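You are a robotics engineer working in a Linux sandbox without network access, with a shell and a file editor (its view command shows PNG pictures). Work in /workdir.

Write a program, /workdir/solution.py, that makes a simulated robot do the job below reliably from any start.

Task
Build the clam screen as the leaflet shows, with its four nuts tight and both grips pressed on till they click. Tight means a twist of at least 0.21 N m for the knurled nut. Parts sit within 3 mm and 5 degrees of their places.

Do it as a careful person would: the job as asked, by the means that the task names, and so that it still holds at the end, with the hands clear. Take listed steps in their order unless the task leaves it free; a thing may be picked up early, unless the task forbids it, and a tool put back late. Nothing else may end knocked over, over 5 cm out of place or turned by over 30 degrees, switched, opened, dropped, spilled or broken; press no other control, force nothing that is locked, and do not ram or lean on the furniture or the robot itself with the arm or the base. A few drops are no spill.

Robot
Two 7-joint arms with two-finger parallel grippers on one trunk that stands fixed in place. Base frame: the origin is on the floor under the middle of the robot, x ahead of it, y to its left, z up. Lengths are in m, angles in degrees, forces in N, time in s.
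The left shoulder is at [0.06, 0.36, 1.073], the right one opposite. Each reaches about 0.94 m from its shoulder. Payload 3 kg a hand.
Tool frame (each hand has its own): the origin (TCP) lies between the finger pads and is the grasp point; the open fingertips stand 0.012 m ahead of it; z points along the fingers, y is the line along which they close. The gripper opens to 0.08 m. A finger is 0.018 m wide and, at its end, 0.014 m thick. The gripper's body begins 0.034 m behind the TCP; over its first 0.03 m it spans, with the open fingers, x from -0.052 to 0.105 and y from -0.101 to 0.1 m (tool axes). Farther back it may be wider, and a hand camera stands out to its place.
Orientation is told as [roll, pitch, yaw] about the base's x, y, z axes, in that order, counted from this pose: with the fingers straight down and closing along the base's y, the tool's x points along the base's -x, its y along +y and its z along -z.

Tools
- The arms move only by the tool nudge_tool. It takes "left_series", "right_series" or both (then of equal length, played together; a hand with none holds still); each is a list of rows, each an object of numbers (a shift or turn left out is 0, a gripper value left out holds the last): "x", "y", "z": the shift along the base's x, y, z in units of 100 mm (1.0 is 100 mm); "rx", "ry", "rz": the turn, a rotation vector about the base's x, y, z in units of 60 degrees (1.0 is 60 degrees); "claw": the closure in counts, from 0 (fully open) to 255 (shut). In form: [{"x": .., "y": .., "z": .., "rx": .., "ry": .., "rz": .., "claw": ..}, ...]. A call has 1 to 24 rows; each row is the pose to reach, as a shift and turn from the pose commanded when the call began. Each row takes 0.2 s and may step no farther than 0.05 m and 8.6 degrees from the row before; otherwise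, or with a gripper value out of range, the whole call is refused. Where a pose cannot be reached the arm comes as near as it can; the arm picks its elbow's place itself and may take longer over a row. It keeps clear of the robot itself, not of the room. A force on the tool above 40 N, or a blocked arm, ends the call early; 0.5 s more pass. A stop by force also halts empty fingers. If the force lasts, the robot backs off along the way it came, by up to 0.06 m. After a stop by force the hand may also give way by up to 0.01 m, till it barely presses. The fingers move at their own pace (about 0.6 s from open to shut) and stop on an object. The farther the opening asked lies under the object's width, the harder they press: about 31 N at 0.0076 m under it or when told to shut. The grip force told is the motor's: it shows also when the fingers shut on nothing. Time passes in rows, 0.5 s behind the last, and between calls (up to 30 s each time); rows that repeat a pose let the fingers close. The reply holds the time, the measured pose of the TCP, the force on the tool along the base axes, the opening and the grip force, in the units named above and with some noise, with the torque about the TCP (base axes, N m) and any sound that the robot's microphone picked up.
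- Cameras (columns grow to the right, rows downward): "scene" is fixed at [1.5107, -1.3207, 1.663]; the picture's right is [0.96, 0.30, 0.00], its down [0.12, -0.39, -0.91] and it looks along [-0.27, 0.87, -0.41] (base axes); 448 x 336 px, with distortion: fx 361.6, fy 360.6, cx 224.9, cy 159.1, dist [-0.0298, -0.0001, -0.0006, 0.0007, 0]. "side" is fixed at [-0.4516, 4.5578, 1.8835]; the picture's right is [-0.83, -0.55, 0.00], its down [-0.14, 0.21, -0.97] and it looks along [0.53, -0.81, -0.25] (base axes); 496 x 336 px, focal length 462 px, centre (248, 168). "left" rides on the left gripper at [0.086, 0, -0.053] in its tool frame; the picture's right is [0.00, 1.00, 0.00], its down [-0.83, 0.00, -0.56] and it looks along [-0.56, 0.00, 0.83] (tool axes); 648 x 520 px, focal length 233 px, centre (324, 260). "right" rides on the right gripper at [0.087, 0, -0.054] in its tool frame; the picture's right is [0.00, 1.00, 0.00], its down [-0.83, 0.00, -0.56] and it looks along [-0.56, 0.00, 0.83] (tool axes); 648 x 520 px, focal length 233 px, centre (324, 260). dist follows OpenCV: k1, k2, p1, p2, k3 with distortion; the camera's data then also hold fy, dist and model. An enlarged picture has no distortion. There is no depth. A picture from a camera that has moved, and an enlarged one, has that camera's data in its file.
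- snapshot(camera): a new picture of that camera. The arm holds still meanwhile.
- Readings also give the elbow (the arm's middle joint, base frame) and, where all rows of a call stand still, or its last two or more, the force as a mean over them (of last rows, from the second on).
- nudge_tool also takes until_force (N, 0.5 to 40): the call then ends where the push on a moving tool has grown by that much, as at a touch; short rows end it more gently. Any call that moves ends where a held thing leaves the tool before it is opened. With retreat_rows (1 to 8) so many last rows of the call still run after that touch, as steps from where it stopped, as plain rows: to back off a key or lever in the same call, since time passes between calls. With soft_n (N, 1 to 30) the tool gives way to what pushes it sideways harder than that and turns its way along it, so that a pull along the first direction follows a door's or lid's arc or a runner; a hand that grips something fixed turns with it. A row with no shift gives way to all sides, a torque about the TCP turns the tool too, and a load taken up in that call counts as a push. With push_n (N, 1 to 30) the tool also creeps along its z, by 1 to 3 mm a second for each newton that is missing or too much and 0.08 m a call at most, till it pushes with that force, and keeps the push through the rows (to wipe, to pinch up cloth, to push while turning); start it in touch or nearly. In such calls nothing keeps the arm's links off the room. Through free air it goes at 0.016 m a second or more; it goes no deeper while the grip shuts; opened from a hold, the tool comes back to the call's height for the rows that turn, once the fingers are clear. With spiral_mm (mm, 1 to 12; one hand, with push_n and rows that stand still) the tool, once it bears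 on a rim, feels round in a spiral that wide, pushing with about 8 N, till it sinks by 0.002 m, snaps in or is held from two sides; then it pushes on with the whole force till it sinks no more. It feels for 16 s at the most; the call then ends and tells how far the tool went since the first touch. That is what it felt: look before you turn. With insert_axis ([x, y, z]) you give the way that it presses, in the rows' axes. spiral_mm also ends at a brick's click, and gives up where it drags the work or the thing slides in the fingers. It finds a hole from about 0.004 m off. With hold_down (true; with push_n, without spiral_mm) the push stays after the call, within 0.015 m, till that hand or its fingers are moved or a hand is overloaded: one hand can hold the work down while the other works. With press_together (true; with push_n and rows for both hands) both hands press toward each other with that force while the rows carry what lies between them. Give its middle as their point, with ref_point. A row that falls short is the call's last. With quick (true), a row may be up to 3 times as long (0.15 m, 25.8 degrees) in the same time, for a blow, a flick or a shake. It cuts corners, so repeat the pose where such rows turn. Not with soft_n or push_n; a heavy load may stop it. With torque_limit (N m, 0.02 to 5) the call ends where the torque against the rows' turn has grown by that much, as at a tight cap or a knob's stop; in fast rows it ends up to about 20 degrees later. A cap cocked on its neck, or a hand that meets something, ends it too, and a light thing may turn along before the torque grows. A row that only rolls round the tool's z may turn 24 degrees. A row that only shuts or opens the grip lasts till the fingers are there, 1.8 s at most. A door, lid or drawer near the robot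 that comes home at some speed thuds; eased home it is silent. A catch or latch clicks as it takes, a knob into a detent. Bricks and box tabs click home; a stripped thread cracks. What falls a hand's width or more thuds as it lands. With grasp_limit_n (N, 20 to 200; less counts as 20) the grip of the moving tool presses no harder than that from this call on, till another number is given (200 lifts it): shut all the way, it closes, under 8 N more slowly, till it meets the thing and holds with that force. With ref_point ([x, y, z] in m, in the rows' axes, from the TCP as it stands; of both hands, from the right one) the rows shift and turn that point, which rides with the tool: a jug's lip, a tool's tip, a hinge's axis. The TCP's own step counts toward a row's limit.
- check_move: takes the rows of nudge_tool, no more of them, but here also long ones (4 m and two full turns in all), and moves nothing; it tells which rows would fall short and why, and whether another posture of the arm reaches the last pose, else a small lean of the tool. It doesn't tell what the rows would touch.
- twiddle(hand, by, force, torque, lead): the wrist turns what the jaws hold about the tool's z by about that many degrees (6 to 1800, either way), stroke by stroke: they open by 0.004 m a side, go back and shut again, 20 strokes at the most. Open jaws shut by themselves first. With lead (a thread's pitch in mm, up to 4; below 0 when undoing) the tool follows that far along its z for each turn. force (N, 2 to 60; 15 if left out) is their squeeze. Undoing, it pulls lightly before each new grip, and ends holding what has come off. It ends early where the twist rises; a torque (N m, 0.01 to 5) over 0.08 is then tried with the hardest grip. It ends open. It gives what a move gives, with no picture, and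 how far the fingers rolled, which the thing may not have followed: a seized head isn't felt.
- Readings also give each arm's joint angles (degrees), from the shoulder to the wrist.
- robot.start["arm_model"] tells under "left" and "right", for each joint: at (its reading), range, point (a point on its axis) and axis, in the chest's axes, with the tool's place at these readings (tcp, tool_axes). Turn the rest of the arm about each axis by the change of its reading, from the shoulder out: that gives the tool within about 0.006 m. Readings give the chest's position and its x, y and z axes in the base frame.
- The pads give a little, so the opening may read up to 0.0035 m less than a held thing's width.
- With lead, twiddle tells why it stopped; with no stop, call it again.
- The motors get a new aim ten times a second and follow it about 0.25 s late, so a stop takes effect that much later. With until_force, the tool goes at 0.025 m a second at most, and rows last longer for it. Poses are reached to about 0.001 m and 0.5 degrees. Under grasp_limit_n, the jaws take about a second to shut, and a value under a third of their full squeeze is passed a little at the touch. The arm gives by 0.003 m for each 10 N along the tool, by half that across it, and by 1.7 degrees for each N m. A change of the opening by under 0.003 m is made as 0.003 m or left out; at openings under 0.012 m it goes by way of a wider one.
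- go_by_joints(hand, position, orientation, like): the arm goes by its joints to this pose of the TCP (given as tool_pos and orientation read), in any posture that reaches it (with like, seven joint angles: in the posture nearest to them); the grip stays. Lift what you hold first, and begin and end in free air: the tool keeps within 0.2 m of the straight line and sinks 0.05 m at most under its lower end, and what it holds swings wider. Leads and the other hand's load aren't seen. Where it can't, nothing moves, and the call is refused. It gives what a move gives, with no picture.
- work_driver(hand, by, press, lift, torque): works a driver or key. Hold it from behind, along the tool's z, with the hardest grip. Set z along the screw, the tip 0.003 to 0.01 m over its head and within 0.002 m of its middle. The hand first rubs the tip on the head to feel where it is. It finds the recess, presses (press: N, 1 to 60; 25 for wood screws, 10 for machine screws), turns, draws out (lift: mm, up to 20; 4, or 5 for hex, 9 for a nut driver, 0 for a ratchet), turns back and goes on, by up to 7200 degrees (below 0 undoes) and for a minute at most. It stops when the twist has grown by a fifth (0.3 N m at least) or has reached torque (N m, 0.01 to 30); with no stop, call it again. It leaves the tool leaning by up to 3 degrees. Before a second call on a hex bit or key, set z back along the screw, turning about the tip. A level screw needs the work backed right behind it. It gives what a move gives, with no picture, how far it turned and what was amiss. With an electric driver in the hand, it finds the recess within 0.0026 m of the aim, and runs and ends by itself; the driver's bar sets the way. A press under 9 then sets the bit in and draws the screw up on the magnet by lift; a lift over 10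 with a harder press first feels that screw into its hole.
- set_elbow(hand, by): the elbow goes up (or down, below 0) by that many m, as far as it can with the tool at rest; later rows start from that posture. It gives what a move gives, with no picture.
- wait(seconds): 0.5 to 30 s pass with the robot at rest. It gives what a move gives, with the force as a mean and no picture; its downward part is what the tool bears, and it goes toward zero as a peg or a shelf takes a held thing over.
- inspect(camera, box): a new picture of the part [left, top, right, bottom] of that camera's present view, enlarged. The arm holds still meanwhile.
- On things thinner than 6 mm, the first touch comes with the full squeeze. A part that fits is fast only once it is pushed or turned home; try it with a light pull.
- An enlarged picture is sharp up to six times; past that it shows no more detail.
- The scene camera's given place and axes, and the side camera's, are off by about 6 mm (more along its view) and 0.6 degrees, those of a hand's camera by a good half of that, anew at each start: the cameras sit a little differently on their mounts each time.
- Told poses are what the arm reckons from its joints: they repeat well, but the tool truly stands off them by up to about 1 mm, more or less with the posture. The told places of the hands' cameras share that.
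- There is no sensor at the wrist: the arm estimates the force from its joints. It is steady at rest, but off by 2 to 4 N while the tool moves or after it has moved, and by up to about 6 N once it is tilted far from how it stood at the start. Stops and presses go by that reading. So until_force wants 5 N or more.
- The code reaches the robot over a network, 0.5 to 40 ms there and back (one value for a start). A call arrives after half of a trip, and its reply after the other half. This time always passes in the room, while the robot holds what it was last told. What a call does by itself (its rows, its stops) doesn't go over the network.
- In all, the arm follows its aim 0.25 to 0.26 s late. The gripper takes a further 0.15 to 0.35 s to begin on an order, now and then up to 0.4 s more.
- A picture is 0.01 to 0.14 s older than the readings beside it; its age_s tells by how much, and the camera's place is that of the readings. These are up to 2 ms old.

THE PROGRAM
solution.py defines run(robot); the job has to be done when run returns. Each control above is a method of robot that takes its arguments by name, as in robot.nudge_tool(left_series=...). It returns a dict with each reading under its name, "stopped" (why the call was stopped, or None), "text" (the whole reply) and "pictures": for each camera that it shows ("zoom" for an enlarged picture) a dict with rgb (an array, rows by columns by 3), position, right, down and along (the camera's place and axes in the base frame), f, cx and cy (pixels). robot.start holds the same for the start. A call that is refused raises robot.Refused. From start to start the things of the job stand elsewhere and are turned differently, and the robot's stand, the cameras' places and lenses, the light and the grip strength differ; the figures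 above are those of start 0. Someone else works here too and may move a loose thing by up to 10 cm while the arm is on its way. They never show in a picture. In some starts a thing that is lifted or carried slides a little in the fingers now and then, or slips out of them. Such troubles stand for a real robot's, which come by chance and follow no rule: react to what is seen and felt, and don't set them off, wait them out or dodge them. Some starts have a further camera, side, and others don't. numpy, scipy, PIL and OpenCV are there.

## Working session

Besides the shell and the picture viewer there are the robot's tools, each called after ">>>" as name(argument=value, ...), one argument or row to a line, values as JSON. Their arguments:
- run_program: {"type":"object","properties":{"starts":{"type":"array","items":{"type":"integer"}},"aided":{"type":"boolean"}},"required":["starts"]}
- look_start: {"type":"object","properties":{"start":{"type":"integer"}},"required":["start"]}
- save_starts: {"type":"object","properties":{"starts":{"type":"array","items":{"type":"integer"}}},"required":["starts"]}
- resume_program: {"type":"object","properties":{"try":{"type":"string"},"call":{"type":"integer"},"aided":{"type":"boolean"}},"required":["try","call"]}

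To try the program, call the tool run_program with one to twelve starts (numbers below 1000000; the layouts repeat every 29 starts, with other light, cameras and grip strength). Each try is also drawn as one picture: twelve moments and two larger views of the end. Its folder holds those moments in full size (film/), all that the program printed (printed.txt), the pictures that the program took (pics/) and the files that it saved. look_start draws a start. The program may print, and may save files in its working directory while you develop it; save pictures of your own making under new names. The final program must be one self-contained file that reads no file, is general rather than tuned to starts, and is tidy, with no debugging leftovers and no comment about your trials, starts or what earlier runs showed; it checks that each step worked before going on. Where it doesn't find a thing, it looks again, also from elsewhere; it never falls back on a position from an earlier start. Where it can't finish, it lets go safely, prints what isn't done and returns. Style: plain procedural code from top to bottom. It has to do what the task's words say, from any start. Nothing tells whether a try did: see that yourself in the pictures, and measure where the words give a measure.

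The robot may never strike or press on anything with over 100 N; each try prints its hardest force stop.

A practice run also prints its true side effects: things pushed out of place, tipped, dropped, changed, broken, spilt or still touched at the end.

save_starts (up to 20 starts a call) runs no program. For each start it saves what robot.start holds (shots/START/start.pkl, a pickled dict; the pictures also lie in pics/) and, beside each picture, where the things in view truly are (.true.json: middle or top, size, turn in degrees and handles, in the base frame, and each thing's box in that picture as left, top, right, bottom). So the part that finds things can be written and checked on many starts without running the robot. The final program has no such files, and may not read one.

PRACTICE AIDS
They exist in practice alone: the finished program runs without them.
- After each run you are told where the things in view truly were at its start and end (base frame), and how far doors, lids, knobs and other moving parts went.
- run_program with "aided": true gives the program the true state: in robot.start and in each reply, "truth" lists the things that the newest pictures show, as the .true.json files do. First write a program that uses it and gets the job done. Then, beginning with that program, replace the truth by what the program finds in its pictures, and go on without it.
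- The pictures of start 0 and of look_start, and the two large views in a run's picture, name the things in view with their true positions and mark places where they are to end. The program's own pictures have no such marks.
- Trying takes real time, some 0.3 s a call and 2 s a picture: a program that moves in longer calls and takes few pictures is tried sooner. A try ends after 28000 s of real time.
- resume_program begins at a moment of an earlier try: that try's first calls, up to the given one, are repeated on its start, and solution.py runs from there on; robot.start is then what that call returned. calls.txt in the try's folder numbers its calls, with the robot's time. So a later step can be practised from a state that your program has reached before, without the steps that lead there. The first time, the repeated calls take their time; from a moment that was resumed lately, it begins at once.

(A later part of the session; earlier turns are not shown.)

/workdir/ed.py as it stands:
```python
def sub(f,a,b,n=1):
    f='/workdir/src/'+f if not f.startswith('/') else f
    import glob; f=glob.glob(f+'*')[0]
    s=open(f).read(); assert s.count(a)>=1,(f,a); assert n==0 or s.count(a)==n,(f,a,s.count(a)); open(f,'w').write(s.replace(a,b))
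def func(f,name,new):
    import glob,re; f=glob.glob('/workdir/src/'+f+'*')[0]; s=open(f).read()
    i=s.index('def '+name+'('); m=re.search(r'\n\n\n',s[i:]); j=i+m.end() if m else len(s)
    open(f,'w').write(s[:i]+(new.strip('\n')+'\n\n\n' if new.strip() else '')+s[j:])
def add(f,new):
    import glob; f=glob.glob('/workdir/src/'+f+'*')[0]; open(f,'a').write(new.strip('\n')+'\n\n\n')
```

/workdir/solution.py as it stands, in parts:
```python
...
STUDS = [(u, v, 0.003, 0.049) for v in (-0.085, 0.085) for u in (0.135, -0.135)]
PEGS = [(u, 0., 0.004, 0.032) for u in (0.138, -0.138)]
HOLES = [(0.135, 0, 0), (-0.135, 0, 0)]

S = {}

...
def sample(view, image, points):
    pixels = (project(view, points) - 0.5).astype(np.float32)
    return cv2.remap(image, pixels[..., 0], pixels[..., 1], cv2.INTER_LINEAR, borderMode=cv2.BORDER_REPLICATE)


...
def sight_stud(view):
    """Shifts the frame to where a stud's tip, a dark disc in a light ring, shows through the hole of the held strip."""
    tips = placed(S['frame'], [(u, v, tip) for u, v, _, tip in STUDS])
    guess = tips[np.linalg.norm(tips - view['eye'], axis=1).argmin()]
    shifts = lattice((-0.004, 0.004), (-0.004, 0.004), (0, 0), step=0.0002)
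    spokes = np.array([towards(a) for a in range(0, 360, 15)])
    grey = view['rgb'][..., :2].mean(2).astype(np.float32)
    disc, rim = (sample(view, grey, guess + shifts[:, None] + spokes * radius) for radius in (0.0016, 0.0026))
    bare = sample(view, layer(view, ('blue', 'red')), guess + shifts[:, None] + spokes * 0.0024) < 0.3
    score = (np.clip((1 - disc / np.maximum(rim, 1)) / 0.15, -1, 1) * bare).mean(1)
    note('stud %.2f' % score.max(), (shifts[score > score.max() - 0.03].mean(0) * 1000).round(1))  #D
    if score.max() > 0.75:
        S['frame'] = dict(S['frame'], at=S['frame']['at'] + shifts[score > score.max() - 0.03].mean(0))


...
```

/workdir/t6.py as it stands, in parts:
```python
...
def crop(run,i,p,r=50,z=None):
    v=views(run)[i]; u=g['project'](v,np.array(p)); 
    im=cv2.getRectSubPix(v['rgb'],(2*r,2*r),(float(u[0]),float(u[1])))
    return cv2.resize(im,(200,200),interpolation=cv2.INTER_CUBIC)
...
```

```bash
cd /workdir && grep -n -A22 'BIASED blue near 0.0 far -3.7' runs/066_start692/log.txt | cut -c1-215; grep -h -B1 -A3 'before' runs/066_start6{90,84}/log.txt | grep 'held\|before\|after\|carried' | cut -c1-200 | head -30
```

```text
78:[46 c172 336s] BIASED blue near 0.0 far -3.7
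79-[46 c175 341s] stage blue lag [0.3 1.7] [0.2 0.3 1.1] False
80-[46 c176 344s] stage blue lag [-1.1  1.7] [-1.4  0.9  0.1] False
81-[46 c177 347s] stage blue lag [0.5 2.9] [1.1 1.8 2.2] False
82-[46 c177 347s] down 30.7 [1.1 1.8 2.2] False
83-[47 c178 347s] held blue [ 0.5567 -0.0439  0.7803] y93.02 t-1.9 seen 0.82 miss 0.83 shift [-0.1  -0.04 -1.4 ] [ 0.   -1.62  0.04]
84-[47 c178 347s] carried blue E-1,1,1 y-0 t2 w 0.0219 28.0
85-[47 c178 347s] down 30.7 [1.1 1.8 2.2] False
86-[48 c179 347s] held blue [ 0.5567 -0.0438  0.7805] y93.02 t-1.9 seen 0.82 miss 0.79 shift [ 0.05  0.   -0.16] [ 0.   -0.06 -0.  ]
87-[48 c179 347s] carried blue E-1,1,1 y-0 t2 w 0.0219 28.0
88-[48 c179 347s] before [('screen ', [0.64, -0.039, 0.749], -88.0, 0), ('notched', [0.556, -0.043, 0.781], 93.0, 2), ('notched', [0.725, -0.035, 0.748], 93.0, 0)]
89-[48 c180 349s] levelled l [0.5535 0.0053 0.7922] off [-0.8 -0.2 -0.1] F [-0.3, 1.0, -0.9] T [-0.03, 0.07, 0.19] w 0.0219 28.4  
90-[49 c182 351s] held blue [ 0.5567 -0.043   0.8176] y93.26 t4.9 seen 0.76 miss 0.13 shift [0.25 0.06 5.58] [-0.01  4.84 -0.03]
91-[49 c182 351s] carried blue E-1,0,0 y-0 t4 w 0.0219 28.6
92-[49 c182 351s] frame frame [ 0.6407 -0.0398  0.73  ] y92.25 t0.0 seen 0.95 miss 0.57 E-1,1,0 y1 t0
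93-[49 c182 351s] after [('screen ', [0.64, -0.039, 0.749], -87.0, 0), ('notched', [0.556, -0.043, 0.818], 93.0, 4), ('notched', [0.725, -0.035, 0.748], 93.0, 0)]
94-[50 c184 353s] held blue [0.5987 0.0021 0.8231] y92.34 t0.2 seen 1.00 miss 0.03 shift [ 0.08 -0.26  0.02] [0.01 0.14 0.11]
95-[50 c184 353s] carried blue E-1,-0,1 y1 t1 w 0.0219 27.6
96-[51 c186 355s] held blue [ 0.5554 -0.0431  0.8029] y92.37 t0.2 seen 0.82 miss 0.06 shift [0.01 0.28 0.37] [-0.01  0.04 -0.13]
97-[51 c186 355s] carried blue E-0,0,1 y1 t1 w 0.0219 28.3
98-[51 c186 355s] frame frame [ 0.6409 -0.0397  0.73  ] y92.35 t0.0 seen 0.87 miss 0.72 E-1,1,0 y1 t0
99-[51 c186 355s] stud 1.00 [-0.9 -0.   0. ]
100-[51 c189 360s] stage blue lag [0.4 0.4] [ 2.1  1.3 -0.8] False
[45 c160 310s] carried blue E-0,-0,-0 y-0 t3 w 0.0218 27.8
[45 c160 310s] before [('screen ', [0.651, 0.02, 0.749], -98.0, 0), ('notched', [0.736, 0.008, 0.748], -98.0, 0), ('notched', [0.564, 0.034, 0.78], -100.0, 3)]
[46 c163 314s] held blue [0.5652 0.0342 0.8227] y80.29 t-0.2 seen 1.00 miss 0.01 shift [-0.15  0.03  0.39] [ 0.    0.13 -0.  ]
[46 c163 314s] carried blue E-0,-0,1 y-0 t1 w 0.0218 28.4
[93 c345 608s] carried red E-0,-1,-0 y-0 t5 w 0.0216 28.1
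[93 c345 608s] before [('screen ', [0.652, 0.02, 0.749], -99.0, 0), ('notched', [0.737, 0.007, 0.748], -98.0, 0), ('notched', [0.568, 0.032, 0.748], -99.0, 0), ('clamp s', [0.737, 0.006, 0.772], 81.0,
[94 c348 612s] held red [0.7385 0.0069 0.8178] y80.76 t1.6 seen 1.00 miss 0.07 shift [0.25 0.16 1.59] [-0.    1.72 -0.12]
[94 c348 612s] carried red E-1,-1,0 y0 t1 w 0.0216 28.1
[106 c386 667s] carried red E-0,-0,-1 y-0 t0 w 0.0216 28.0
[106 c386 667s] before [('screen ', [0.652, 0.02, 0.749], -99.0, 0), ('notched', [0.737, 0.007, 0.748], -99.0, 0), ('clamp s', [0.564, 0.033, 0.783], -99.0, 0), ('notched', [0.568, 0.032, 0.748], -99.
[107 c389 670s] held red [0.5637 0.0335 0.8188] y81.02 t0.4 seen 1.00 miss 0.02 shift [-0.06 -0.11  0.57] [0.   0.34 0.08]
[107 c389 670s] carried red E0,-0,0 y-0 t0 w 0.0216 28.0
[40 c134 273s] carried blue E1,0,1 y0 t0 w 0.0217 31.2
[40 c134 273s] before [('screen ', [0.63, -0.06, 0.749], -89.0, 0), ('notched', [0.712, -0.06, 0.787], -89.0, 0)]
[41 c137 277s] held blue [ 0.7103 -0.0605  0.8234] y-89.18 t-0.1 seen 1.00 miss 0.07 shift [ 0.07 -0.    0.41] [0.   0.21 0.02]
[41 c137 277s] carried blue E1,1,2 y0 t0 w 0.0217 30.7
[96 c352 626s] carried red E1,-0,1 y-0 t5 w 0.0215 30.9
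[96 c352 626s] before [('screen ', [0.63, -0.06, 0.749], -90.0, 0), ('notched', [0.544, -0.061, 0.748], 90.0, 0), ('notched', [0.715, -0.061, 0.748], -89.0, 0), ('clamp s', [0.716, -0.061, 0.773], -91
[97 c355 631s] held red [ 0.7159 -0.0598  0.8184] y89.47 t1.9 seen 0.92 miss 0.40 shift [0.3  0.06 1.41] [0.01 1.51 0.06]
[97 c355 631s] carried red E1,1,2 y1 t2 w 0.0215 31.0
[109 c394 688s] carried red E0,-0,1 y0 t0 w 0.0215 31.0
[109 c394 688s] before [('screen ', [0.63, -0.06, 0.749], -90.0, 0), ('notched', [0.544, -0.061, 0.748], 90.0, 0), ('clamp s', [0.542, -0.057, 0.784], -91.0, 0), ('notched', [0.715, -0.06, 0.748], -89
[110 c397 691s] held red [ 0.5421 -0.0574  0.8199] y-90.99 t-0.4 seen 1.00 miss 0.04 shift [-0.01 -0.05  0.24] [0.   0.19 0.02]
[110 c397 691s] carried red E1,0,0 y-0 t0 w 0.0215 31.5
```

```bash
cd /workdir && python3 - <<'P'
from ed import *
sub('80',"    disc, rim = (sample(view, grey,","    core, rim = (sample(view, grey,")
sub('80',"np.clip((1 - disc / np.maximum(rim, 1))","np.clip((1 - core / np.maximum(rim, 1))")
sub('00',"PEGS = [(u, 0., 0.004, 0.032) for u in (0.138, -0.138)]\nHOLES = [(0.135, 0, 0), (-0.135, 0, 0)]\n","PEGS = [(u, 0., 0.004, 0.032) for u in (0.138, -0.138)]\n# Holes of a strip, from its middle.\nHOLES = [(0.135, 0, 0), (-0.135, 0, 0)]\n")
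P
./fin.sh && cp solution.py final_v13.py && md5sum solution.py && diff final_v12.py solution.py; grep -n 'note(\|show(\|#D\|truth\|open(' solution.py
```

```text
unused []
2050 lines, longest 130
96b4a06a67cd526640f18c29062c14f8  solution.py
35a36,37
> # Holes of a strip, from its middle.
> HOLES = [(0.135, 0, 0), (-0.135, 0, 0)]
1609a1612,1620
> def strip_hold(hand, view):
>     """How the view shows the held strip to sit in the fingers."""
>     hold, (point, axes) = S['hold'][hand], view['tool']
>     part = fit([view], carried(hand), 0.008, (0.01, 6), strip_rims(hold['kind']), 0.003)
>     if part['seen'] > 0.45 and np.linalg.norm((point - part['at']) @ part['axes'] - hold['tcp']) < 0.0055:
>         return dict(hold, at=(part['at'] - point) @ axes, axes=axes.T @ part['axes'])
>     return hold
> 
> 
1615,1617c1626
<         part = fit([view], carried(hand), 0.008, (0.01, 6), strip_rims(hold['kind']), 0.003)
<         if part['seen'] > 0.45 and np.linalg.norm((point - part['at']) @ part['axes'] - hold['tcp']) < 0.0055:
<             S['hold'][hand] = dict(hold, at=(part['at'] - point) @ axes, axes=axes.T @ part['axes'])
---
>         S['hold'][hand] = strip_hold(hand, view)
1630c1639
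<     if frame['seen'] < 0.35 or apart(frame, before) > 0.008:
---
>     if frame['seen'] < (0.35 if built('bar') else 0.6) or apart(frame, before) > 0.008:
1634a1644,1657
> def sight_stud(view):
>     """Shifts the frame to where a stud's tip, a dark disc in a light ring, shows through the hole of the held strip."""
>     tips = placed(S['frame'], [(u, v, tip) for u, v, _, tip in STUDS])
>     guess = tips[np.linalg.norm(tips - view['eye'], axis=1).argmin()]
>     shifts = lattice((-0.004, 0.004), (-0.004, 0.004), (0, 0), step=0.0002)
>     spokes = np.array([towards(a) for a in range(0, 360, 15)])
>     grey = view['rgb'][..., :2].mean(2).astype(np.float32)
>     core, rim = (sample(view, grey, guess + shifts[:, None] + spokes * radius) for radius in (0.0016, 0.0026))
>     bare = sample(view, layer(view, ('blue', 'red')), guess + shifts[:, None] + spokes * 0.0024) < 0.3
>     score = (np.clip((1 - core / np.maximum(rim, 1)) / 0.15, -1, 1) * bare).mean(1)
>     if score.max() > 0.75:
>         S['frame'] = dict(S['frame'], at=S['frame']['at'] + shifts[score > score.max() - 0.03].mean(0))
> 
> 
1654a1678,1679
>     if kind in ('blue', 'red'):
>         sight_stud(views[-1])
1659,1662c1684,1693
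<     """Sinks in small circles, a strip swinging its far end too, so that the held part finds its post or notch."""
<     hold = S['hold'][hand]
<     strip = hold['kind'] in ('blue', 'red')
<     pivot = axes @ max(placed(hold, [(0.135, 0, 0), (-0.135, 0, 0)]), key=lambda hole: hole[0]) * strip
---
>     """Sinks in small circles, a strip swinging its far end too, so that the held part finds its post or notch.
> 
>     Returns False as soon as an end of a strip is held up, as by the tip of a stud.
>     """
>     def lag(goal):
>         return (pose(hand)[0] - goal[0] + holes @ (pose(hand)[1] - goal[1]).T)[:, 2]
> 
>     strip = S['hold'][hand]['kind'] in ('blue', 'red')
>     holes = placed(S['hold'][hand], HOLES)
>     pivot = axes @ holes[holes[:, 0].argmax()] * strip
1667c1698,1724
<     return play({hand: poses}, until_force=13)['stopped']
---
>     usual = lag((point, axes))
>     for stage in [poses[i:i + 12] for i in range(0, 48, 12)] if strip else [poses]:
>         stopped = play({hand: stage}, until_force=13)['stopped']
>         if strip and (stopped or (lag(stage[-1]) - usual).max() > 0.0018):
>             return False
>     return True
> 
> 
> def higher_end(hand, seat):
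>     """How far the higher end of the held strip is seen to be above its seat."""
>     sight_held(hand, look(hand))
>     return placed(carried(hand), HOLES)[:, 2].max() - on_frame(seat)['at'][2]
> 
> 
> def draw_off(hand, level, height):
>     """Levels the held strip and draws it off its studs; if the frame comes along, sets both down again."""
>     move(hand, *level, step=0.002)
>     move(hand, at_height(level[0], height), step=0.005)
>     view = look(hand)
>     sight_held(hand, view)
>     view['hidden'] += [corners(on_frame(bar)) for bar in built('bar')]
>     try:
>         sight_frame([view])
>     except Trouble:
>         advance(hand, level[0], step=0.003, until_force=20)
>         let_go(hand, 0.007)
>         raise
1674a1732,1735
>     def is_down():
>         check_hold(hand)
>         return pose(hand)[0][2] - pose_over(0)[0][2] < enough
> 
1678a1740
>     strip = seat['kind'] in ('blue', 'red')
1682,1683c1744,1745
<         if not advance(hand, *pose_over(entry + 0.001), step=0.005, until_force=12):
<             circle_down(hand, *pose_over(entry + 0.001), radius)
---
>         start = pose_over(entry + 0.001)
>         if not advance(hand, *start, step=0.005, until_force=12) and circle_down(hand, *start, radius):
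1685,1686c1747,1750
<         check_hold(hand)
<         if pose(hand)[0][2] - pose_over(0)[0][2] < enough:
---
>         if strip and not is_down() and higher_end(hand, seat) < entry - 0.006:
>             # A strip that is on both its studs but askew binds on them; a firm push levels it.
>             advance(hand, *pose_over(end - 0.003), step=0.003, until_force=20)
>         if is_down():
1688c1752,1755
<         move(hand, at_height(pose(hand)[0], pose_over(clear + 0.02)[0][2]), step=0.005)
---
>         if strip:
>             draw_off(hand, pose_over(higher_end(hand, seat)), pose_over(clear + 0.02)[0][2])
>         else:
>             move(hand, at_height(pose(hand)[0], pose_over(clear + 0.02)[0][2]), step=0.005)
```

>>> run_program(
  starts=[1502,1533,1564,1595,1626,1657,1688,1719,1750,1781,1812,1843],
)

```text
start 1502: the program ran to its end; ended at 1759 s after 689 calls; force stops 0; side effects: none; picture: runs/067_start1502/film.png
truly, at the start (base frame, m): screen frame middle [0.806, -0.03, 0.749], turned -101.0 degrees; notched strip middle [0.746, 0.217, 0.74], turned -16.0 degrees; clamp strip middle [0.761, 0.269, 0.736], turned -16.0 degrees; notched strip middle [0.775, 0.321, 0.74], turned -16.0 degrees; clamp strip middle [0.748, 0.434, 0.727], turned 146.0 degrees; screen bar middle [0.631, -0.364, 0.738], turned -1.0 degrees; screen bar middle [0.674, -0.364, 0.738], turned -1.0 degrees; screen bar middle [0.717, -0.365, 0.738], turned -1.0 degrees; screen bar middle [0.76, -0.365, 0.738], turned -1.0 degrees; screen bar middle [0.803, -0.366, 0.738], turned -1.0 degrees; screen bar middle [0.846, -0.367, 0.738], turned -1.0 degrees; screen bar middle [0.891, -0.367, 0.738], turned 179.0 degrees; hand grip middle [0.629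, 0.134, 0.732], turned -5.0 degrees; hand grip middle [0.603, 0.103, 0.732], turned 3.0 degrees; knurled nut middle [0.616, 0.048, 0.729], turned 22.0 degrees; knurled nut middle [0.613, -0.09, 0.729], turned 176.0 degrees
truly, at the end (base frame, m): screen frame middle [0.649, 0.02, 0.749], turned -98.0 degrees; notched strip middle [0.734, 0.007, 0.748], turned -98.0 degrees; clamp strip middle [0.734, 0.007, 0.76], turned -98.0 degrees; notched strip middle [0.565, 0.033, 0.748], turned -99.0 degrees; clamp strip middle [0.565, 0.032, 0.76], turned 82.0 degrees; screen bar middle [0.645, -0.013, 0.752], turned -99.0 degrees; screen bar middle [0.635, -0.078, 0.752], turned -99.0 degrees; screen bar middle [0.641, -0.046, 0.752], turned 81.0 degrees; screen bar middle [0.651, 0.02, 0.752], turned 81.0 degrees; screen bar middle [0.655, 0.053, 0.752], turned -99.0 degrees; screen bar middle [0.661, 0.085, 0.752], turned 81.0 degrees; screen bar middle [0.666, 0.118, 0.752], turned -99.0 degrees; hand grip middle [0.67, 0.156, 0.77], turned 80.0 degrees; hand grip middle [0.629, -0.117, 0.77], turned -110.0 degrees; knurled nut middle [0.753, 0.141, 0.774], turned 24.0 degrees; knurled nut middle [0.585, 0.166, 0.774], turned -179.0 degrees
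Looking again: stopped in row 5 (left hand): the held thing left the tool
The screen is built.

start 1533: the program ran to its end; ended at 2080 s after 813 calls; force stops 0; side effects: none; picture: runs/067_start1533/film.png
truly, at the start (base frame, m): screen frame middle [0.809, -0.054, 0.749], turned -75.0 degrees; notched strip middle [0.778, 0.192, 0.738], turned 3.0 degrees; clamp strip middle [0.806, 0.411, 0.724], turned 174.0 degrees; notched strip middle [0.688, 0.271, 0.74], turned -179.0 degrees; clamp strip middle [0.714, 0.32, 0.736], turned -4.0 degrees; screen bar middle [0.577, -0.417, 0.738], turned 6.0 degrees; screen bar middle [0.62, -0.413, 0.738], turned 6.0 degrees; screen bar middle [0.663, -0.408, 0.738], turned 6.0 degrees; screen bar middle [0.705, -0.404, 0.738], turned 6.0 degrees; screen bar middle [0.748, -0.4, 0.738], turned 6.0 degrees; screen bar middle [0.791, -0.395, 0.738], turned 6.0 degrees; screen bar middle [0.835, -0.39, 0.738], turned -174.0 degrees; hand grip middle [0.583, -0.212, 0.732], turned -163.0 degrees; hand grip middle [0.622, -0.021, 0.732], turned -129.0 degrees; knurled nut middle [0.63, 0.045, 0.729], turned -100.0 degrees; knurled nut middle [0.552, -0.08, 0.729], turned -140.0 degrees
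truly, at the end (base frame, m): screen frame middle [0.641, -0.049, 0.749], turned -86.0 degrees; notched strip middle [0.556, -0.056, 0.748], turned 94.0 degrees; clamp strip middle [0.556, -0.055, 0.76], turned -85.0 degrees; notched strip middle [0.726, -0.043, 0.748], turned 94.0 degrees; clamp strip middle [0.727, -0.042, 0.76], turned 95.0 degrees; screen bar middle [0.64, -0.049, 0.752], turned -86.0 degrees; screen bar middle [0.649, -0.148, 0.752], turned -86.0 degrees; screen bar middle [0.646, -0.115, 0.752], turned -86.0 degrees; screen bar middle [0.643, -0.082, 0.752], turned -86.0 degrees; screen bar middle [0.639, -0.016, 0.752], turned -85.0 degrees; screen bar middle [0.636, 0.017, 0.752], turned -86.0 degrees; screen bar middle [0.634, 0.049, 0.752], turned 95.0 degrees; hand grip middle [0.63, 0.088, 0.77], turned 91.0 degrees; hand grip middle [0.164, -0.063, 0.058], turned -176.0 degrees; knurled nut middle [0.715, 0.092, 0.774], turned -146.0 degrees; knurled nut middle [0.546, 0.079, 0.774], turned -68.0 degrees
Looking again: stopped in row 11 (left hand): the held thing left the tool
Looking again: stopped in row 6 (left hand): the held thing left the tool
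Looking again: a grip is not where it was seen
Looking again: a grip is not where it was seen
Looking again: a grip is not where it was seen
Looking again: a grip is not where it was seen
Looking again: a grip is not where it was seen
Looking again: a grip is not where it was seen
Looking again: a grip is not where it was seen
Looking again: a grip is not where it was seen
Not in place or not fast: grip.

start 1564: the program ran to its end; ended at 1824 s after 697 calls; force stops 0; side effects: none; picture: runs/067_start1564/film.png
truly, at the start (base frame, m): screen frame middle [0.805, -0.067, 0.749], turned 84.0 degrees; notched strip middle [0.774, 0.156, 0.74], turned 10.0 degrees; clamp strip middle [0.764, 0.21, 0.736], turned 10.0 degrees; notched strip middle [0.797, 0.263, 0.736], turned -168.0 degrees; clamp strip middle [0.719, 0.378, 0.731], turned -24.0 degrees; screen bar middle [0.663, -0.444, 0.738], turned -2.0 degrees; screen bar middle [0.706, -0.445, 0.738], turned -2.0 degrees; screen bar middle [0.749, -0.447, 0.738], turned -2.0 degrees; screen bar middle [0.792, -0.448, 0.738], turned -2.0 degrees; screen bar middle [0.835, -0.449, 0.738], turned -2.0 degrees; screen bar middle [0.878, -0.45, 0.738], turned -2.0 degrees; screen bar middle [0.922, -0.452, 0.738], turned 178.0 degrees; hand grip middle [0.571, 0.001, 0.732], turned 44.0 degrees; hand grip middle [0.64, -0.053, 0.732], turned -24.0 degrees; knurled nut middle [0.619, -0.188, 0.729], turned 62.0 degrees; knurled nut middle [0.634, -0.111, 0.729], turned -90.0 degrees
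truly, at the end (base frame, m): screen frame middle [0.629, -0.061, 0.749], turned 92.0 degrees; notched strip middle [0.544, -0.064, 0.748], turned -88.0 degrees; clamp strip middle [0.544, -0.065, 0.76], turned -88.0 degrees; notched strip middle [0.714, -0.058, 0.748], turned -88.0 degrees; clamp strip middle [0.715, -0.058, 0.76], turned -88.0 degrees; screen bar middle [0.63, -0.095, 0.752], turned -88.0 degrees; screen bar middle [0.633, -0.16, 0.752], turned -88.0 degrees; screen bar middle [0.631, -0.127, 0.752], turned -88.0 degrees; screen bar middle [0.629, -0.061, 0.752], turned -88.0 degrees; screen bar middle [0.628, -0.029, 0.752], turned -88.0 degrees; screen bar middle [0.627, 0.005, 0.752], turned 92.0 degrees; screen bar middle [0.626, 0.038, 0.752], turned -88.0 degrees; hand grip middle [0.624, 0.077, 0.77], turned 82.0 degrees; hand grip middle [0.634, -0.199, 0.77], turned -87.0 degrees; knurled nut middle [0.549, -0.199, 0.774], turned 82.0 degrees; knurled nut middle [0.54, 0.071, 0.774], turned -179.0 degrees
Looking again: stopped in row 19 (right hand): the held thing left the tool
The screen is built.

start 1595: the program ran to its end; ended at 1730 s after 664 calls; force stops 0; side effects: none; picture: runs/067_start1595/film.png
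truly, at the start (base frame, m): screen frame middle [0.874, -0.042, 0.749], turned 100.0 degrees; notched strip middle [0.786, 0.16, 0.74], turned -1.0 degrees; clamp strip middle [0.787, 0.214, 0.736], turned -1.0 degrees; notched strip middle [0.787, 0.268, 0.74], turned -1.0 degrees; clamp strip middle [0.78, 0.438, 0.724], turned -151.0 degrees; screen bar middle [0.65, -0.438, 0.738], turned 19.0 degrees; screen bar middle [0.691, -0.424, 0.738], turned 19.0 degrees; screen bar middle [0.732, -0.411, 0.738], turned 19.0 degrees; screen bar middle [0.773, -0.397, 0.738], turned 19.0 degrees; screen bar middle [0.814, -0.383, 0.738], turned 19.0 degrees; screen bar middle [0.854, -0.37, 0.738], turned 19.0 degrees; screen bar middle [0.896, -0.356, 0.738], turned -161.0 degrees; hand grip middle [0.683, 0.015, 0.732], turned 91.0 degrees; hand grip middle [0.581, -0.054, 0.732], turned 36.0 degrees; knurled nut middle [0.593, 0.175, 0.729], turned -103.0 degrees; knurled nut middle [0.621, 0.025, 0.729], turned -101.0 degrees
truly, at the end (base frame, m): screen frame middle [0.669, -0.021, 0.749], turned 91.0 degrees; notched strip middle [0.584, -0.023, 0.748], turned 91.0 degrees; clamp strip middle [0.755, -0.021, 0.76], turned -89.0 degrees; notched strip middle [0.755, -0.02, 0.748], turned -89.0 degrees; clamp strip middle [0.584, -0.023, 0.76], turned 91.0 degrees; screen bar middle [0.671, -0.055, 0.752], turned -89.0 degrees; screen bar middle [0.672, -0.121, 0.752], turned -89.0 degrees; screen bar middle [0.67, -0.088, 0.752], turned 91.0 degrees; screen bar middle [0.669, -0.022, 0.752], turned 91.0 degrees; screen bar middle [0.668, 0.011, 0.752], turned 91.0 degrees; screen bar middle [0.668, 0.044, 0.752], turned 91.0 degrees; screen bar middle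 [0.668, 0.077, 0.752], turned -89.0 degrees; hand grip middle [0.667, 0.117, 0.77], turned 82.0 degrees; hand grip middle [0.672, -0.159, 0.77], turned -80.0 degrees; knurled nut middle [0.752, 0.115, 0.774], turned 93.0 degrees; knurled nut middle [0.582, 0.112, 0.774], turned 31.0 degrees
The screen is built.

start 1626: the program ran to its end; ended at 1941 s after 709 calls; force stops 0; side effects: none; picture: runs/067_start1626/film.png
truly, at the start (base frame, m): screen frame middle [0.776, 0.0, 0.749], turned 92.0 degrees; notched strip middle [0.743, 0.445, 0.728], turned 2.0 degrees; clamp strip middle [0.747, 0.267, 0.736], turned 9.0 degrees; notched strip middle [0.739, 0.32, 0.74], turned 9.0 degrees; clamp strip middle [0.731, 0.373, 0.736], turned 9.0 degrees; screen bar middle [0.651, -0.287, 0.738], turned -6.0 degrees; screen bar middle [0.693, -0.292, 0.738], turned -6.0 degrees; screen bar middle [0.736, -0.296, 0.738], turned -6.0 degrees; screen bar middle [0.779, -0.3, 0.738], turned -6.0 degrees; screen bar middle [0.822, -0.304, 0.738], turned -6.0 degrees; screen bar middle [0.865, -0.308, 0.738], turned -6.0 degrees; screen bar middle [0.909, -0.313, 0.738], turned 174.0 degrees; hand grip middle [0.604, 0.03, 0.732], turned 154.0 degrees; hand grip middle [0.591, -0.103, 0.732], turned 93.0 degrees; knurled nut middle [0.573, -0.195, 0.729], turned 60.0 degrees; knurled nut middle [0.639, -0.034, 0.729], turned 101.0 degrees
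truly, at the end (base frame, m): screen frame middle [0.659, -0.002, 0.749], turned 92.0 degrees; notched strip middle [0.574, -0.005, 0.748], turned -88.0 degrees; clamp strip middle [0.574, -0.006, 0.76], turned -88.0 degrees; notched strip middle [0.744, -0.001, 0.748], turned -88.0 degrees; clamp strip middle [0.745, -0.001, 0.76], turned -88.0 degrees; screen bar middle [0.66, -0.036, 0.752], turned -89.0 degrees; screen bar middle [0.662, -0.102, 0.752], turned -89.0 degrees; screen bar middle [0.661, -0.069, 0.752], turned -89.0 degrees; screen bar middle [0.659, -0.003, 0.752], turned -89.0 degrees; screen bar middle [0.657, 0.03, 0.752], turned -89.0 degrees; screen bar middle [0.658, 0.063, 0.752], turned -89.0 degrees; screen bar middle [0.656, 0.096, 0.752], turned 91.0 degrees; hand grip middle [0.655, 0.135, 0.77], turned 84.0 degrees; hand grip middle [0.663, -0.14, 0.77], turned -85.0 degrees; knurled nut middle [0.748, -0.135, 0.774], turned -68.0 degrees; knurled nut middle [0.57, 0.13, 0.774], turned -119.0 degrees
The screen is built.

start 1657: the program ran to its end; ended at 1966 s after 763 calls; force stops 0; side effects: none; picture: runs/067_start1657/film.png
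truly, at the start (base frame, m): screen frame middle [0.805, -0.177, 0.749], turned 10.0 degrees; notched strip middle [0.835, 0.139, 0.74], turned -4.0 degrees; clamp strip middle [0.838, 0.192, 0.736], turned -4.0 degrees; notched strip middle [0.842, 0.246, 0.74], turned -4.0 degrees; clamp strip middle [0.808, 0.36, 0.732], turned -159.0 degrees; screen bar middle [0.677, -0.418, 0.738], turned -6.0 degrees; screen bar middle [0.719, -0.423, 0.738], turned -6.0 degrees; screen bar middle [0.762, -0.428, 0.738], turned -6.0 degrees; screen bar middle [0.805, -0.433, 0.738], turned -6.0 degrees; screen bar middle [0.848, -0.438, 0.738], turned -6.0 degrees; screen bar middle [0.89, -0.442, 0.738], turned -6.0 degrees; screen bar middle [0.934, -0.447, 0.738], turned 174.0 degrees; hand grip middle [0.596, -0.15, 0.732], turned 62.0 degrees; hand grip middle [0.623, 0.049, 0.732], turned -19.0 degrees; knurled nut middle [0.596, -0.283, 0.729], turned 119.0 degrees; knurled nut middle [0.65, 0.108, 0.729], turned 12.0 degrees
truly, at the end (base frame, m): screen frame middle [0.673, -0.04, 0.749], turned 90.0 degrees; notched strip middle [0.589, -0.041, 0.748], turned 90.0 degrees; clamp strip middle [0.588, -0.041, 0.76], turned 90.0 degrees; notched strip middle [0.759, -0.04, 0.748], turned -90.0 degrees; clamp strip middle [0.759, -0.039, 0.76], turned 90.0 degrees; screen bar middle [0.674, -0.074, 0.752], turned -90.0 degrees; screen bar middle [0.675, -0.14, 0.752], turned -90.0 degrees; screen bar middle [0.674, -0.107, 0.752], turned -90.0 degrees; screen bar middle [0.674, -0.041, 0.752], turned -90.0 degrees; screen bar middle [0.675, -0.008, 0.752], turned -90.0 degrees; screen bar middle [0.674, 0.025, 0.752], turned -90.0 degrees; screen bar middle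 [0.674, 0.058, 0.752], turned 90.0 degrees; hand grip middle [0.674, -0.178, 0.77], turned -103.0 degrees; hand grip middle [0.672, 0.098, 0.77], turned 103.0 degrees; knurled nut middle [0.759, -0.174, 0.774], turned -88.0 degrees; knurled nut middle [0.757, 0.096, 0.774], turned -12.0 degrees
Looking again: the fingers do not find the nut
The screen is built.

start 1688: the program ran to its end; ended at 1811 s after 699 calls; force stops 0; side effects: none; picture: runs/067_start1688/film.png
truly, at the start (base frame, m): screen frame middle [0.779, 0.083, 0.749], turned -87.0 degrees; notched strip middle [0.739, 0.298, 0.74], turned 10.0 degrees; clamp strip middle [0.73, 0.351, 0.736], turned 10.0 degrees; notched strip middle [0.72, 0.405, 0.74], turned 10.0 degrees; clamp strip middle [0.711, 0.458, 0.736], turned 10.0 degrees; screen bar middle [0.578, -0.286, 0.738], turned -5.0 degrees; screen bar middle [0.621, -0.29, 0.738], turned -5.0 degrees; screen bar middle [0.664, -0.294, 0.738], turned -5.0 degrees; screen bar middle [0.707, -0.298, 0.738], turned -5.0 degrees; screen bar middle [0.75, -0.302, 0.738], turned -5.0 degrees; screen bar middle [0.792, -0.306, 0.738], turned -5.0 degrees; screen bar middle [0.837, -0.311, 0.738], turned 175.0 degrees; hand grip middle [0.567, 0.065, 0.732], turned -162.0 degrees; hand grip middle [0.92, -0.234, 0.732], turned -168.0 degrees; knurled nut middle [0.676, -0.109, 0.729], turned 95.0 degrees; knurled nut middle [0.892, -0.126, 0.729], turned 86.0 degrees
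truly, at the end (base frame, m): screen frame middle [0.664, 0.028, 0.749], turned -86.0 degrees; notched strip middle [0.579, 0.022, 0.748], turned -86.0 degrees; clamp strip middle [0.579, 0.022, 0.76], turned -86.0 degrees; notched strip middle [0.75, 0.034, 0.748], turned -86.0 degrees; clamp strip middle [0.75, 0.034, 0.76], turned -86.0 degrees; screen bar middle [0.665, 0.028, 0.752], turned 94.0 degrees; screen bar middle [0.671, -0.071, 0.752], turned -86.0 degrees; screen bar middle [0.669, -0.037, 0.752], turned -86.0 degrees; screen bar middle [0.666, -0.005, 0.752], turned 94.0 degrees; screen bar middle [0.662, 0.061, 0.752], turned -86.0 degrees; screen bar middle [0.661, 0.094, 0.752], turned 94.0 degrees; screen bar middle [0.657, 0.127, 0.752], turned 94.0 degrees; hand grip middle [0.655, 0.165, 0.77], turned 93.0 degrees; hand grip middle [0.674, -0.11, 0.77], turned -78.0 degrees; knurled nut middle [0.758, -0.101, 0.774], turned 47.0 degrees; knurled nut middle [0.589, -0.113, 0.774], turned -131.0 degrees
The screen is built.

start 1719: the program ran to its end; ended at 2178 s after 788 calls; force stops 0; side effects: none; picture: runs/067_start1719/film.png
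truly, at the start (base frame, m): screen frame middle [0.779, 0.0, 0.749], turned -89.0 degrees; notched strip middle [0.738, 0.203, 0.74], turned 7.0 degrees; clamp strip middle [0.772, 0.266, 0.736], turned 3.0 degrees; notched strip middle [0.733, 0.443, 0.728], turned -5.0 degrees; clamp strip middle [0.866, 0.32, 0.736], turned 179.0 degrees; screen bar middle [0.677, -0.318, 0.738], turned 1.0 degrees; screen bar middle [0.72, -0.317, 0.738], turned 1.0 degrees; screen bar middle [0.763, -0.316, 0.738], turned 1.0 degrees; screen bar middle [0.806, -0.315, 0.738], turned 1.0 degrees; screen bar middle [0.849, -0.315, 0.738], turned 1.0 degrees; screen bar middle [0.892, -0.314, 0.738], turned 1.0 degrees; screen bar middle [0.936, -0.313, 0.738], turned -179.0 degrees; hand grip middle [0.536, -0.092, 0.732], turned -39.0 degrees; hand grip middle [0.581, -0.006, 0.732], turned -90.0 degrees; knurled nut middle [0.627, -0.037, 0.729], turned -1.0 degrees; knurled nut middle [0.611, 0.061, 0.729], turned 93.0 degrees
truly, at the end (base frame, m): screen frame middle [0.657, -0.031, 0.749], turned -79.0 degrees; notched strip middle [0.574, -0.047, 0.748], turned 101.0 degrees; clamp strip middle [0.74, -0.015, 0.76], turned -79.0 degrees; notched strip middle [0.741, -0.014, 0.748], turned -79.0 degrees; clamp strip middle [0.573, -0.047, 0.76], turned 101.0 degrees; screen bar middle [0.657, -0.031, 0.752], turned -79.0 degrees; screen bar middle [0.676, -0.127, 0.752], turned -79.0 degrees; screen bar middle [0.67, -0.095, 0.752], turned -79.0 degrees; screen bar middle [0.664, -0.063, 0.752], turned -79.0 degrees; screen bar middle [0.652, 0.002, 0.752], turned -79.0 degrees; screen bar middle [0.645, 0.035, 0.752], turned -79.0 degrees; screen bar middle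 [0.639, 0.067, 0.752], turned -79.0 degrees; hand grip middle [0.684, -0.166, 0.77], turned -91.0 degrees; hand grip middle [0.63, 0.105, 0.77], turned 90.0 degrees; knurled nut middle [0.6, -0.18, 0.774], turned 151.0 degrees; knurled nut middle [0.547, 0.085, 0.774], turned -48.0 degrees
Looking again: the fingers do not find the nut
Looking again: a grip does not go into its seat
The screen is built.

start 1750: the program ran to its end; ended at 1722 s after 675 calls; force stops 0; side effects: none; picture: runs/067_start1750/film.png
truly, at the start (base frame, m): screen frame middle [0.787, -0.007, 0.749], turned -90.0 degrees; notched strip middle [0.798, 0.244, 0.74], turned 0.0 degrees; clamp strip middle [0.799, 0.298, 0.736], turned 0.0 degrees; notched strip middle [0.799, 0.352, 0.74], turned 0.0 degrees; clamp strip middle [0.749, 0.414, 0.734], turned 175.0 degrees; screen bar middle [0.655, -0.398, 0.738], turned 18.0 degrees; screen bar middle [0.696, -0.385, 0.738], turned 18.0 degrees; screen bar middle [0.737, -0.372, 0.738], turned 18.0 degrees; screen bar middle [0.778, -0.359, 0.738], turned 18.0 degrees; screen bar middle [0.819, -0.345, 0.738], turned 18.0 degrees; screen bar middle [0.86, -0.332, 0.738], turned 18.0 degrees; screen bar middle [0.902, -0.319, 0.738], turned -162.0 degrees; hand grip middle [0.731, 0.174, 0.732], turned 176.0 degrees; hand grip middle [0.617, -0.01, 0.732], turned -91.0 degrees; knurled nut middle [0.655, 0.16, 0.729], turned 23.0 degrees; knurled nut middle [0.555, -0.063, 0.729], turned 133.0 degrees
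truly, at the end (base frame, m): screen frame middle [0.643, -0.02, 0.749], turned -90.0 degrees; notched strip middle [0.557, -0.02, 0.748], turned -90.0 degrees; clamp strip middle [0.729, -0.02, 0.76], turned -90.0 degrees; notched strip middle [0.728, -0.021, 0.748], turned -90.0 degrees; clamp strip middle [0.558, -0.019, 0.76], turned -90.0 degrees; screen bar middle [0.642, -0.053, 0.752], turned -90.0 degrees; screen bar middle [0.643, -0.119, 0.752], turned -90.0 degrees; screen bar middle [0.642, -0.086, 0.752], turned -90.0 degrees; screen bar middle [0.643, -0.021, 0.752], turned 90.0 degrees; screen bar middle [0.643, 0.012, 0.752], turned 90.0 degrees; screen bar middle [0.644, 0.046, 0.752], turned -90.0 degrees; screen bar middle [0.643, 0.079, 0.752], turned -90.0 degrees; hand grip middle [0.642, -0.158, 0.77], turned -90.0 degrees; hand grip middle [0.644, 0.118, 0.77], turned 139.0 degrees; knurled nut middle [0.729, 0.114, 0.774], turned 55.0 degrees; knurled nut middle [0.557, -0.155, 0.774], turned 105.0 degrees
The screen is built.

start 1781: the program ran to its end; ended at 1798 s after 700 calls; force stops 0; side effects: none; picture: runs/067_start1781/film.png
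truly, at the start (base frame, m): screen frame middle [0.775, -0.081, 0.749], turned -86.0 degrees; notched strip middle [0.739, 0.133, 0.74], turned -7.0 degrees; clamp strip middle [0.745, 0.186, 0.736], turned -7.0 degrees; notched strip middle [0.752, 0.24, 0.74], turned -7.0 degrees; clamp strip middle [0.706, 0.373, 0.727], turned 143.0 degrees; screen bar middle [0.599, -0.429, 0.738], turned 3.0 degrees; screen bar middle [0.642, -0.427, 0.738], turned 3.0 degrees; screen bar middle [0.685, -0.425, 0.738], turned 3.0 degrees; screen bar middle [0.728, -0.422, 0.738], turned 3.0 degrees; screen bar middle [0.771, -0.42, 0.738], turned 3.0 degrees; screen bar middle [0.814, -0.418, 0.738], turned 3.0 degrees; screen bar middle [0.858, -0.416, 0.738], turned -177.0 degrees; hand grip middle [0.552, 0.074, 0.732], turned -72.0 degrees; hand grip middle [0.564, -0.016, 0.732], turned -155.0 degrees; knurled nut middle [0.63, -0.242, 0.729], turned 133.0 degrees; knurled nut middle [0.622, 0.064, 0.729], turned 67.0 degrees
truly, at the end (base frame, m): screen frame middle [0.63, -0.06, 0.749], turned -88.0 degrees; notched strip middle [0.544, -0.063, 0.748], turned 92.0 degrees; clamp strip middle [0.544, -0.062, 0.76], turned -88.0 degrees; notched strip middle [0.715, -0.058, 0.748], turned -88.0 degrees; clamp strip middle [0.715, -0.057, 0.76], turned 92.0 degrees; screen bar middle [0.63, -0.06, 0.752], turned -88.0 degrees; screen bar middle [0.633, -0.159, 0.752], turned -88.0 degrees; screen bar middle [0.632, -0.126, 0.752], turned -88.0 degrees; screen bar middle [0.631, -0.093, 0.752], turned -88.0 degrees; screen bar middle [0.628, -0.027, 0.752], turned -88.0 degrees; screen bar middle [0.627, 0.006, 0.752], turned -88.0 degrees; screen bar middle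 [0.626, 0.038, 0.752], turned -88.0 degrees; hand grip middle [0.634, -0.198, 0.77], turned 47.0 degrees; hand grip middle [0.625, 0.078, 0.77], turned 120.0 degrees; knurled nut middle [0.549, -0.198, 0.774], turned 140.0 degrees; knurled nut middle [0.71, 0.078, 0.774], turned 68.0 degrees
Looking again: stopped in row 4 (left hand): the held thing left the tool
The screen is built.

start 1812: the program ran to its end; ended at 1767 s after 689 calls; force stops 0; side effects: none; picture: runs/067_start1812/film.png
truly, at the start (base frame, m): screen frame middle [0.775, -0.024, 0.749], turned -90.0 degrees; notched strip middle [0.744, 0.163, 0.74], turned -1.0 degrees; clamp strip middle [0.744, 0.217, 0.736], turned -1.0 degrees; notched strip middle [0.745, 0.271, 0.74], turned -1.0 degrees; clamp strip middle [0.717, 0.41, 0.724], turned -167.0 degrees; screen bar middle [0.659, -0.383, 0.738], turned 2.0 degrees; screen bar middle [0.702, -0.382, 0.738], turned 2.0 degrees; screen bar middle [0.745, -0.38, 0.738], turned 2.0 degrees; screen bar middle [0.788, -0.378, 0.738], turned 2.0 degrees; screen bar middle [0.831, -0.376, 0.738], turned 2.0 degrees; screen bar middle [0.874, -0.374, 0.738], turned 2.0 degrees; screen bar middle [0.918, -0.372, 0.738], turned -178.0 degrees; hand grip middle [0.624, -0.039, 0.732], turned -70.0 degrees; hand grip middle [0.579, -0.29, 0.732], turned 30.0 degrees; knurled nut middle [0.58, 0.029, 0.729], turned 22.0 degrees; knurled nut middle [0.561, 0.11, 0.729], turned 127.0 degrees
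truly, at the end (base frame, m): screen frame middle [0.632, -0.04, 0.749], turned -89.0 degrees; notched strip middle [0.547, -0.042, 0.748], turned 91.0 degrees; clamp strip middle [0.718, -0.039, 0.76], turned -89.0 degrees; notched strip middle [0.717, -0.039, 0.748], turned -89.0 degrees; clamp strip middle [0.546, -0.042, 0.76], turned 91.0 degrees; screen bar middle [0.633, -0.073, 0.752], turned -89.0 degrees; screen bar middle [0.634, -0.14, 0.752], turned -89.0 degrees; screen bar middle [0.633, -0.107, 0.752], turned -89.0 degrees; screen bar middle [0.632, -0.041, 0.752], turned -89.0 degrees; screen bar middle [0.631, -0.008, 0.752], turned -89.0 degrees; screen bar middle [0.631, 0.025, 0.752], turned 91.0 degrees; screen bar middle [0.63, 0.059, 0.752], turned -89.0 degrees; hand grip middle [0.63, 0.098, 0.77], turned 104.0 degrees; hand grip middle [0.634, -0.178, 0.77], turned -89.0 degrees; knurled nut middle [0.545, 0.093, 0.774], turned 169.0 degrees; knurled nut middle [0.715, 0.096, 0.774], turned -26.0 degrees
The screen is built.

start 1843: the program ran to its end; ended at 1789 s after 679 calls; force stops 0; side effects: none; picture: runs/067_start1843/film.png
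truly, at the start (base frame, m): screen frame middle [0.79, 0.005, 0.749], turned -94.0 degrees; notched strip middle [0.7, 0.214, 0.74], turned -1.0 degrees; clamp strip middle [0.692, 0.494, 0.724], turned -170.0 degrees; notched strip middle [0.68, 0.295, 0.74], turned -14.0 degrees; clamp strip middle [0.703, 0.376, 0.736], turned -1.0 degrees; screen bar middle [0.618, -0.277, 0.738], turned -6.0 degrees; screen bar middle [0.661, -0.282, 0.738], turned -6.0 degrees; screen bar middle [0.704, -0.286, 0.738], turned -6.0 degrees; screen bar middle [0.747, -0.291, 0.738], turned -6.0 degrees; screen bar middle [0.789, -0.295, 0.738], turned -6.0 degrees; screen bar middle [0.832, -0.3, 0.738], turned -6.0 degrees; screen bar middle [0.876, -0.304, 0.738], turned 174.0 degrees; hand grip middle [0.545, -0.135, 0.732], turned 78.0 degrees; hand grip middle [0.614, -0.126, 0.732], turned -19.0 degrees; knurled nut middle [0.621, 0.125, 0.729], turned -178.0 degrees; knurled nut middle [0.635, -0.052, 0.729], turned -179.0 degrees
truly, at the end (base frame, m): screen frame middle [0.654, 0.019, 0.749], turned -93.0 degrees; notched strip middle [0.568, 0.024, 0.748], turned -94.0 degrees; clamp strip middle [0.568, 0.025, 0.76], turned 86.0 degrees; notched strip middle [0.739, 0.014, 0.748], turned -94.0 degrees; clamp strip middle [0.739, 0.014, 0.76], turned -93.0 degrees; screen bar middle [0.652, -0.014, 0.752], turned 86.0 degrees; screen bar middle [0.647, -0.08, 0.752], turned -94.0 degrees; screen bar middle [0.648, -0.047, 0.752], turned 86.0 degrees; screen bar middle [0.653, 0.019, 0.752], turned 86.0 degrees; screen bar middle [0.656, 0.052, 0.752], turned -94.0 degrees; screen bar middle [0.658, 0.085, 0.752], turned -94.0 degrees; screen bar middle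 [0.66, 0.118, 0.752], turned -93.0 degrees; hand grip middle [0.645, -0.119, 0.77], turned -85.0 degrees; hand grip middle [0.662, 0.157, 0.77], turned 101.0 degrees; knurled nut middle [0.747, 0.149, 0.774], turned 143.0 degrees; knurled nut middle [0.561, -0.11, 0.774], turned -60.0 degrees
The screen is built.
```

```bash
cd /workdir && md5sum solution.py final_v13.py runs/067_start1843/solution.py && grep -c 'note(\|show(\|#D\|truth\|open(\|pickle' solution.py; ls runs/067_start1533/film; python3 - <<'P'
from PIL import Image, ImageDraw
import glob
im=Image.new('RGB',(4*480,3*400))
for i,f in enumerate(sorted(glob.glob('runs/067_start*/film.png'))):
    d=f.rsplit('/',1)[0]
    a=Image.open(f).convert('RGB'); w,h=a.size
    a=a.crop((w//2+70,600,w-70,1000)).resize((480,400)); ImageDraw.Draw(a).text((4,4),d[-4:],fill=(255,0,255))
    im.paste(a,((i%4)*480,(i//4)*400))
im.save('/tmp/ends.png')
P
```

```text
96b4a06a67cd526640f18c29062c14f8  solution.py
96b4a06a67cd526640f18c29062c14f8  final_v13.py
96b4a06a67cd526640f18c29062c14f8  runs/067_start1843/solution.py
0
00_0s.png
01_53s.png
02_108s.png
03_206s.png
04_295s.png
05_455s.png
06_626s.png
07_953s.png
08_1130s.png
09_1460s.png
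10_1757s.png
11_2080s.png
```

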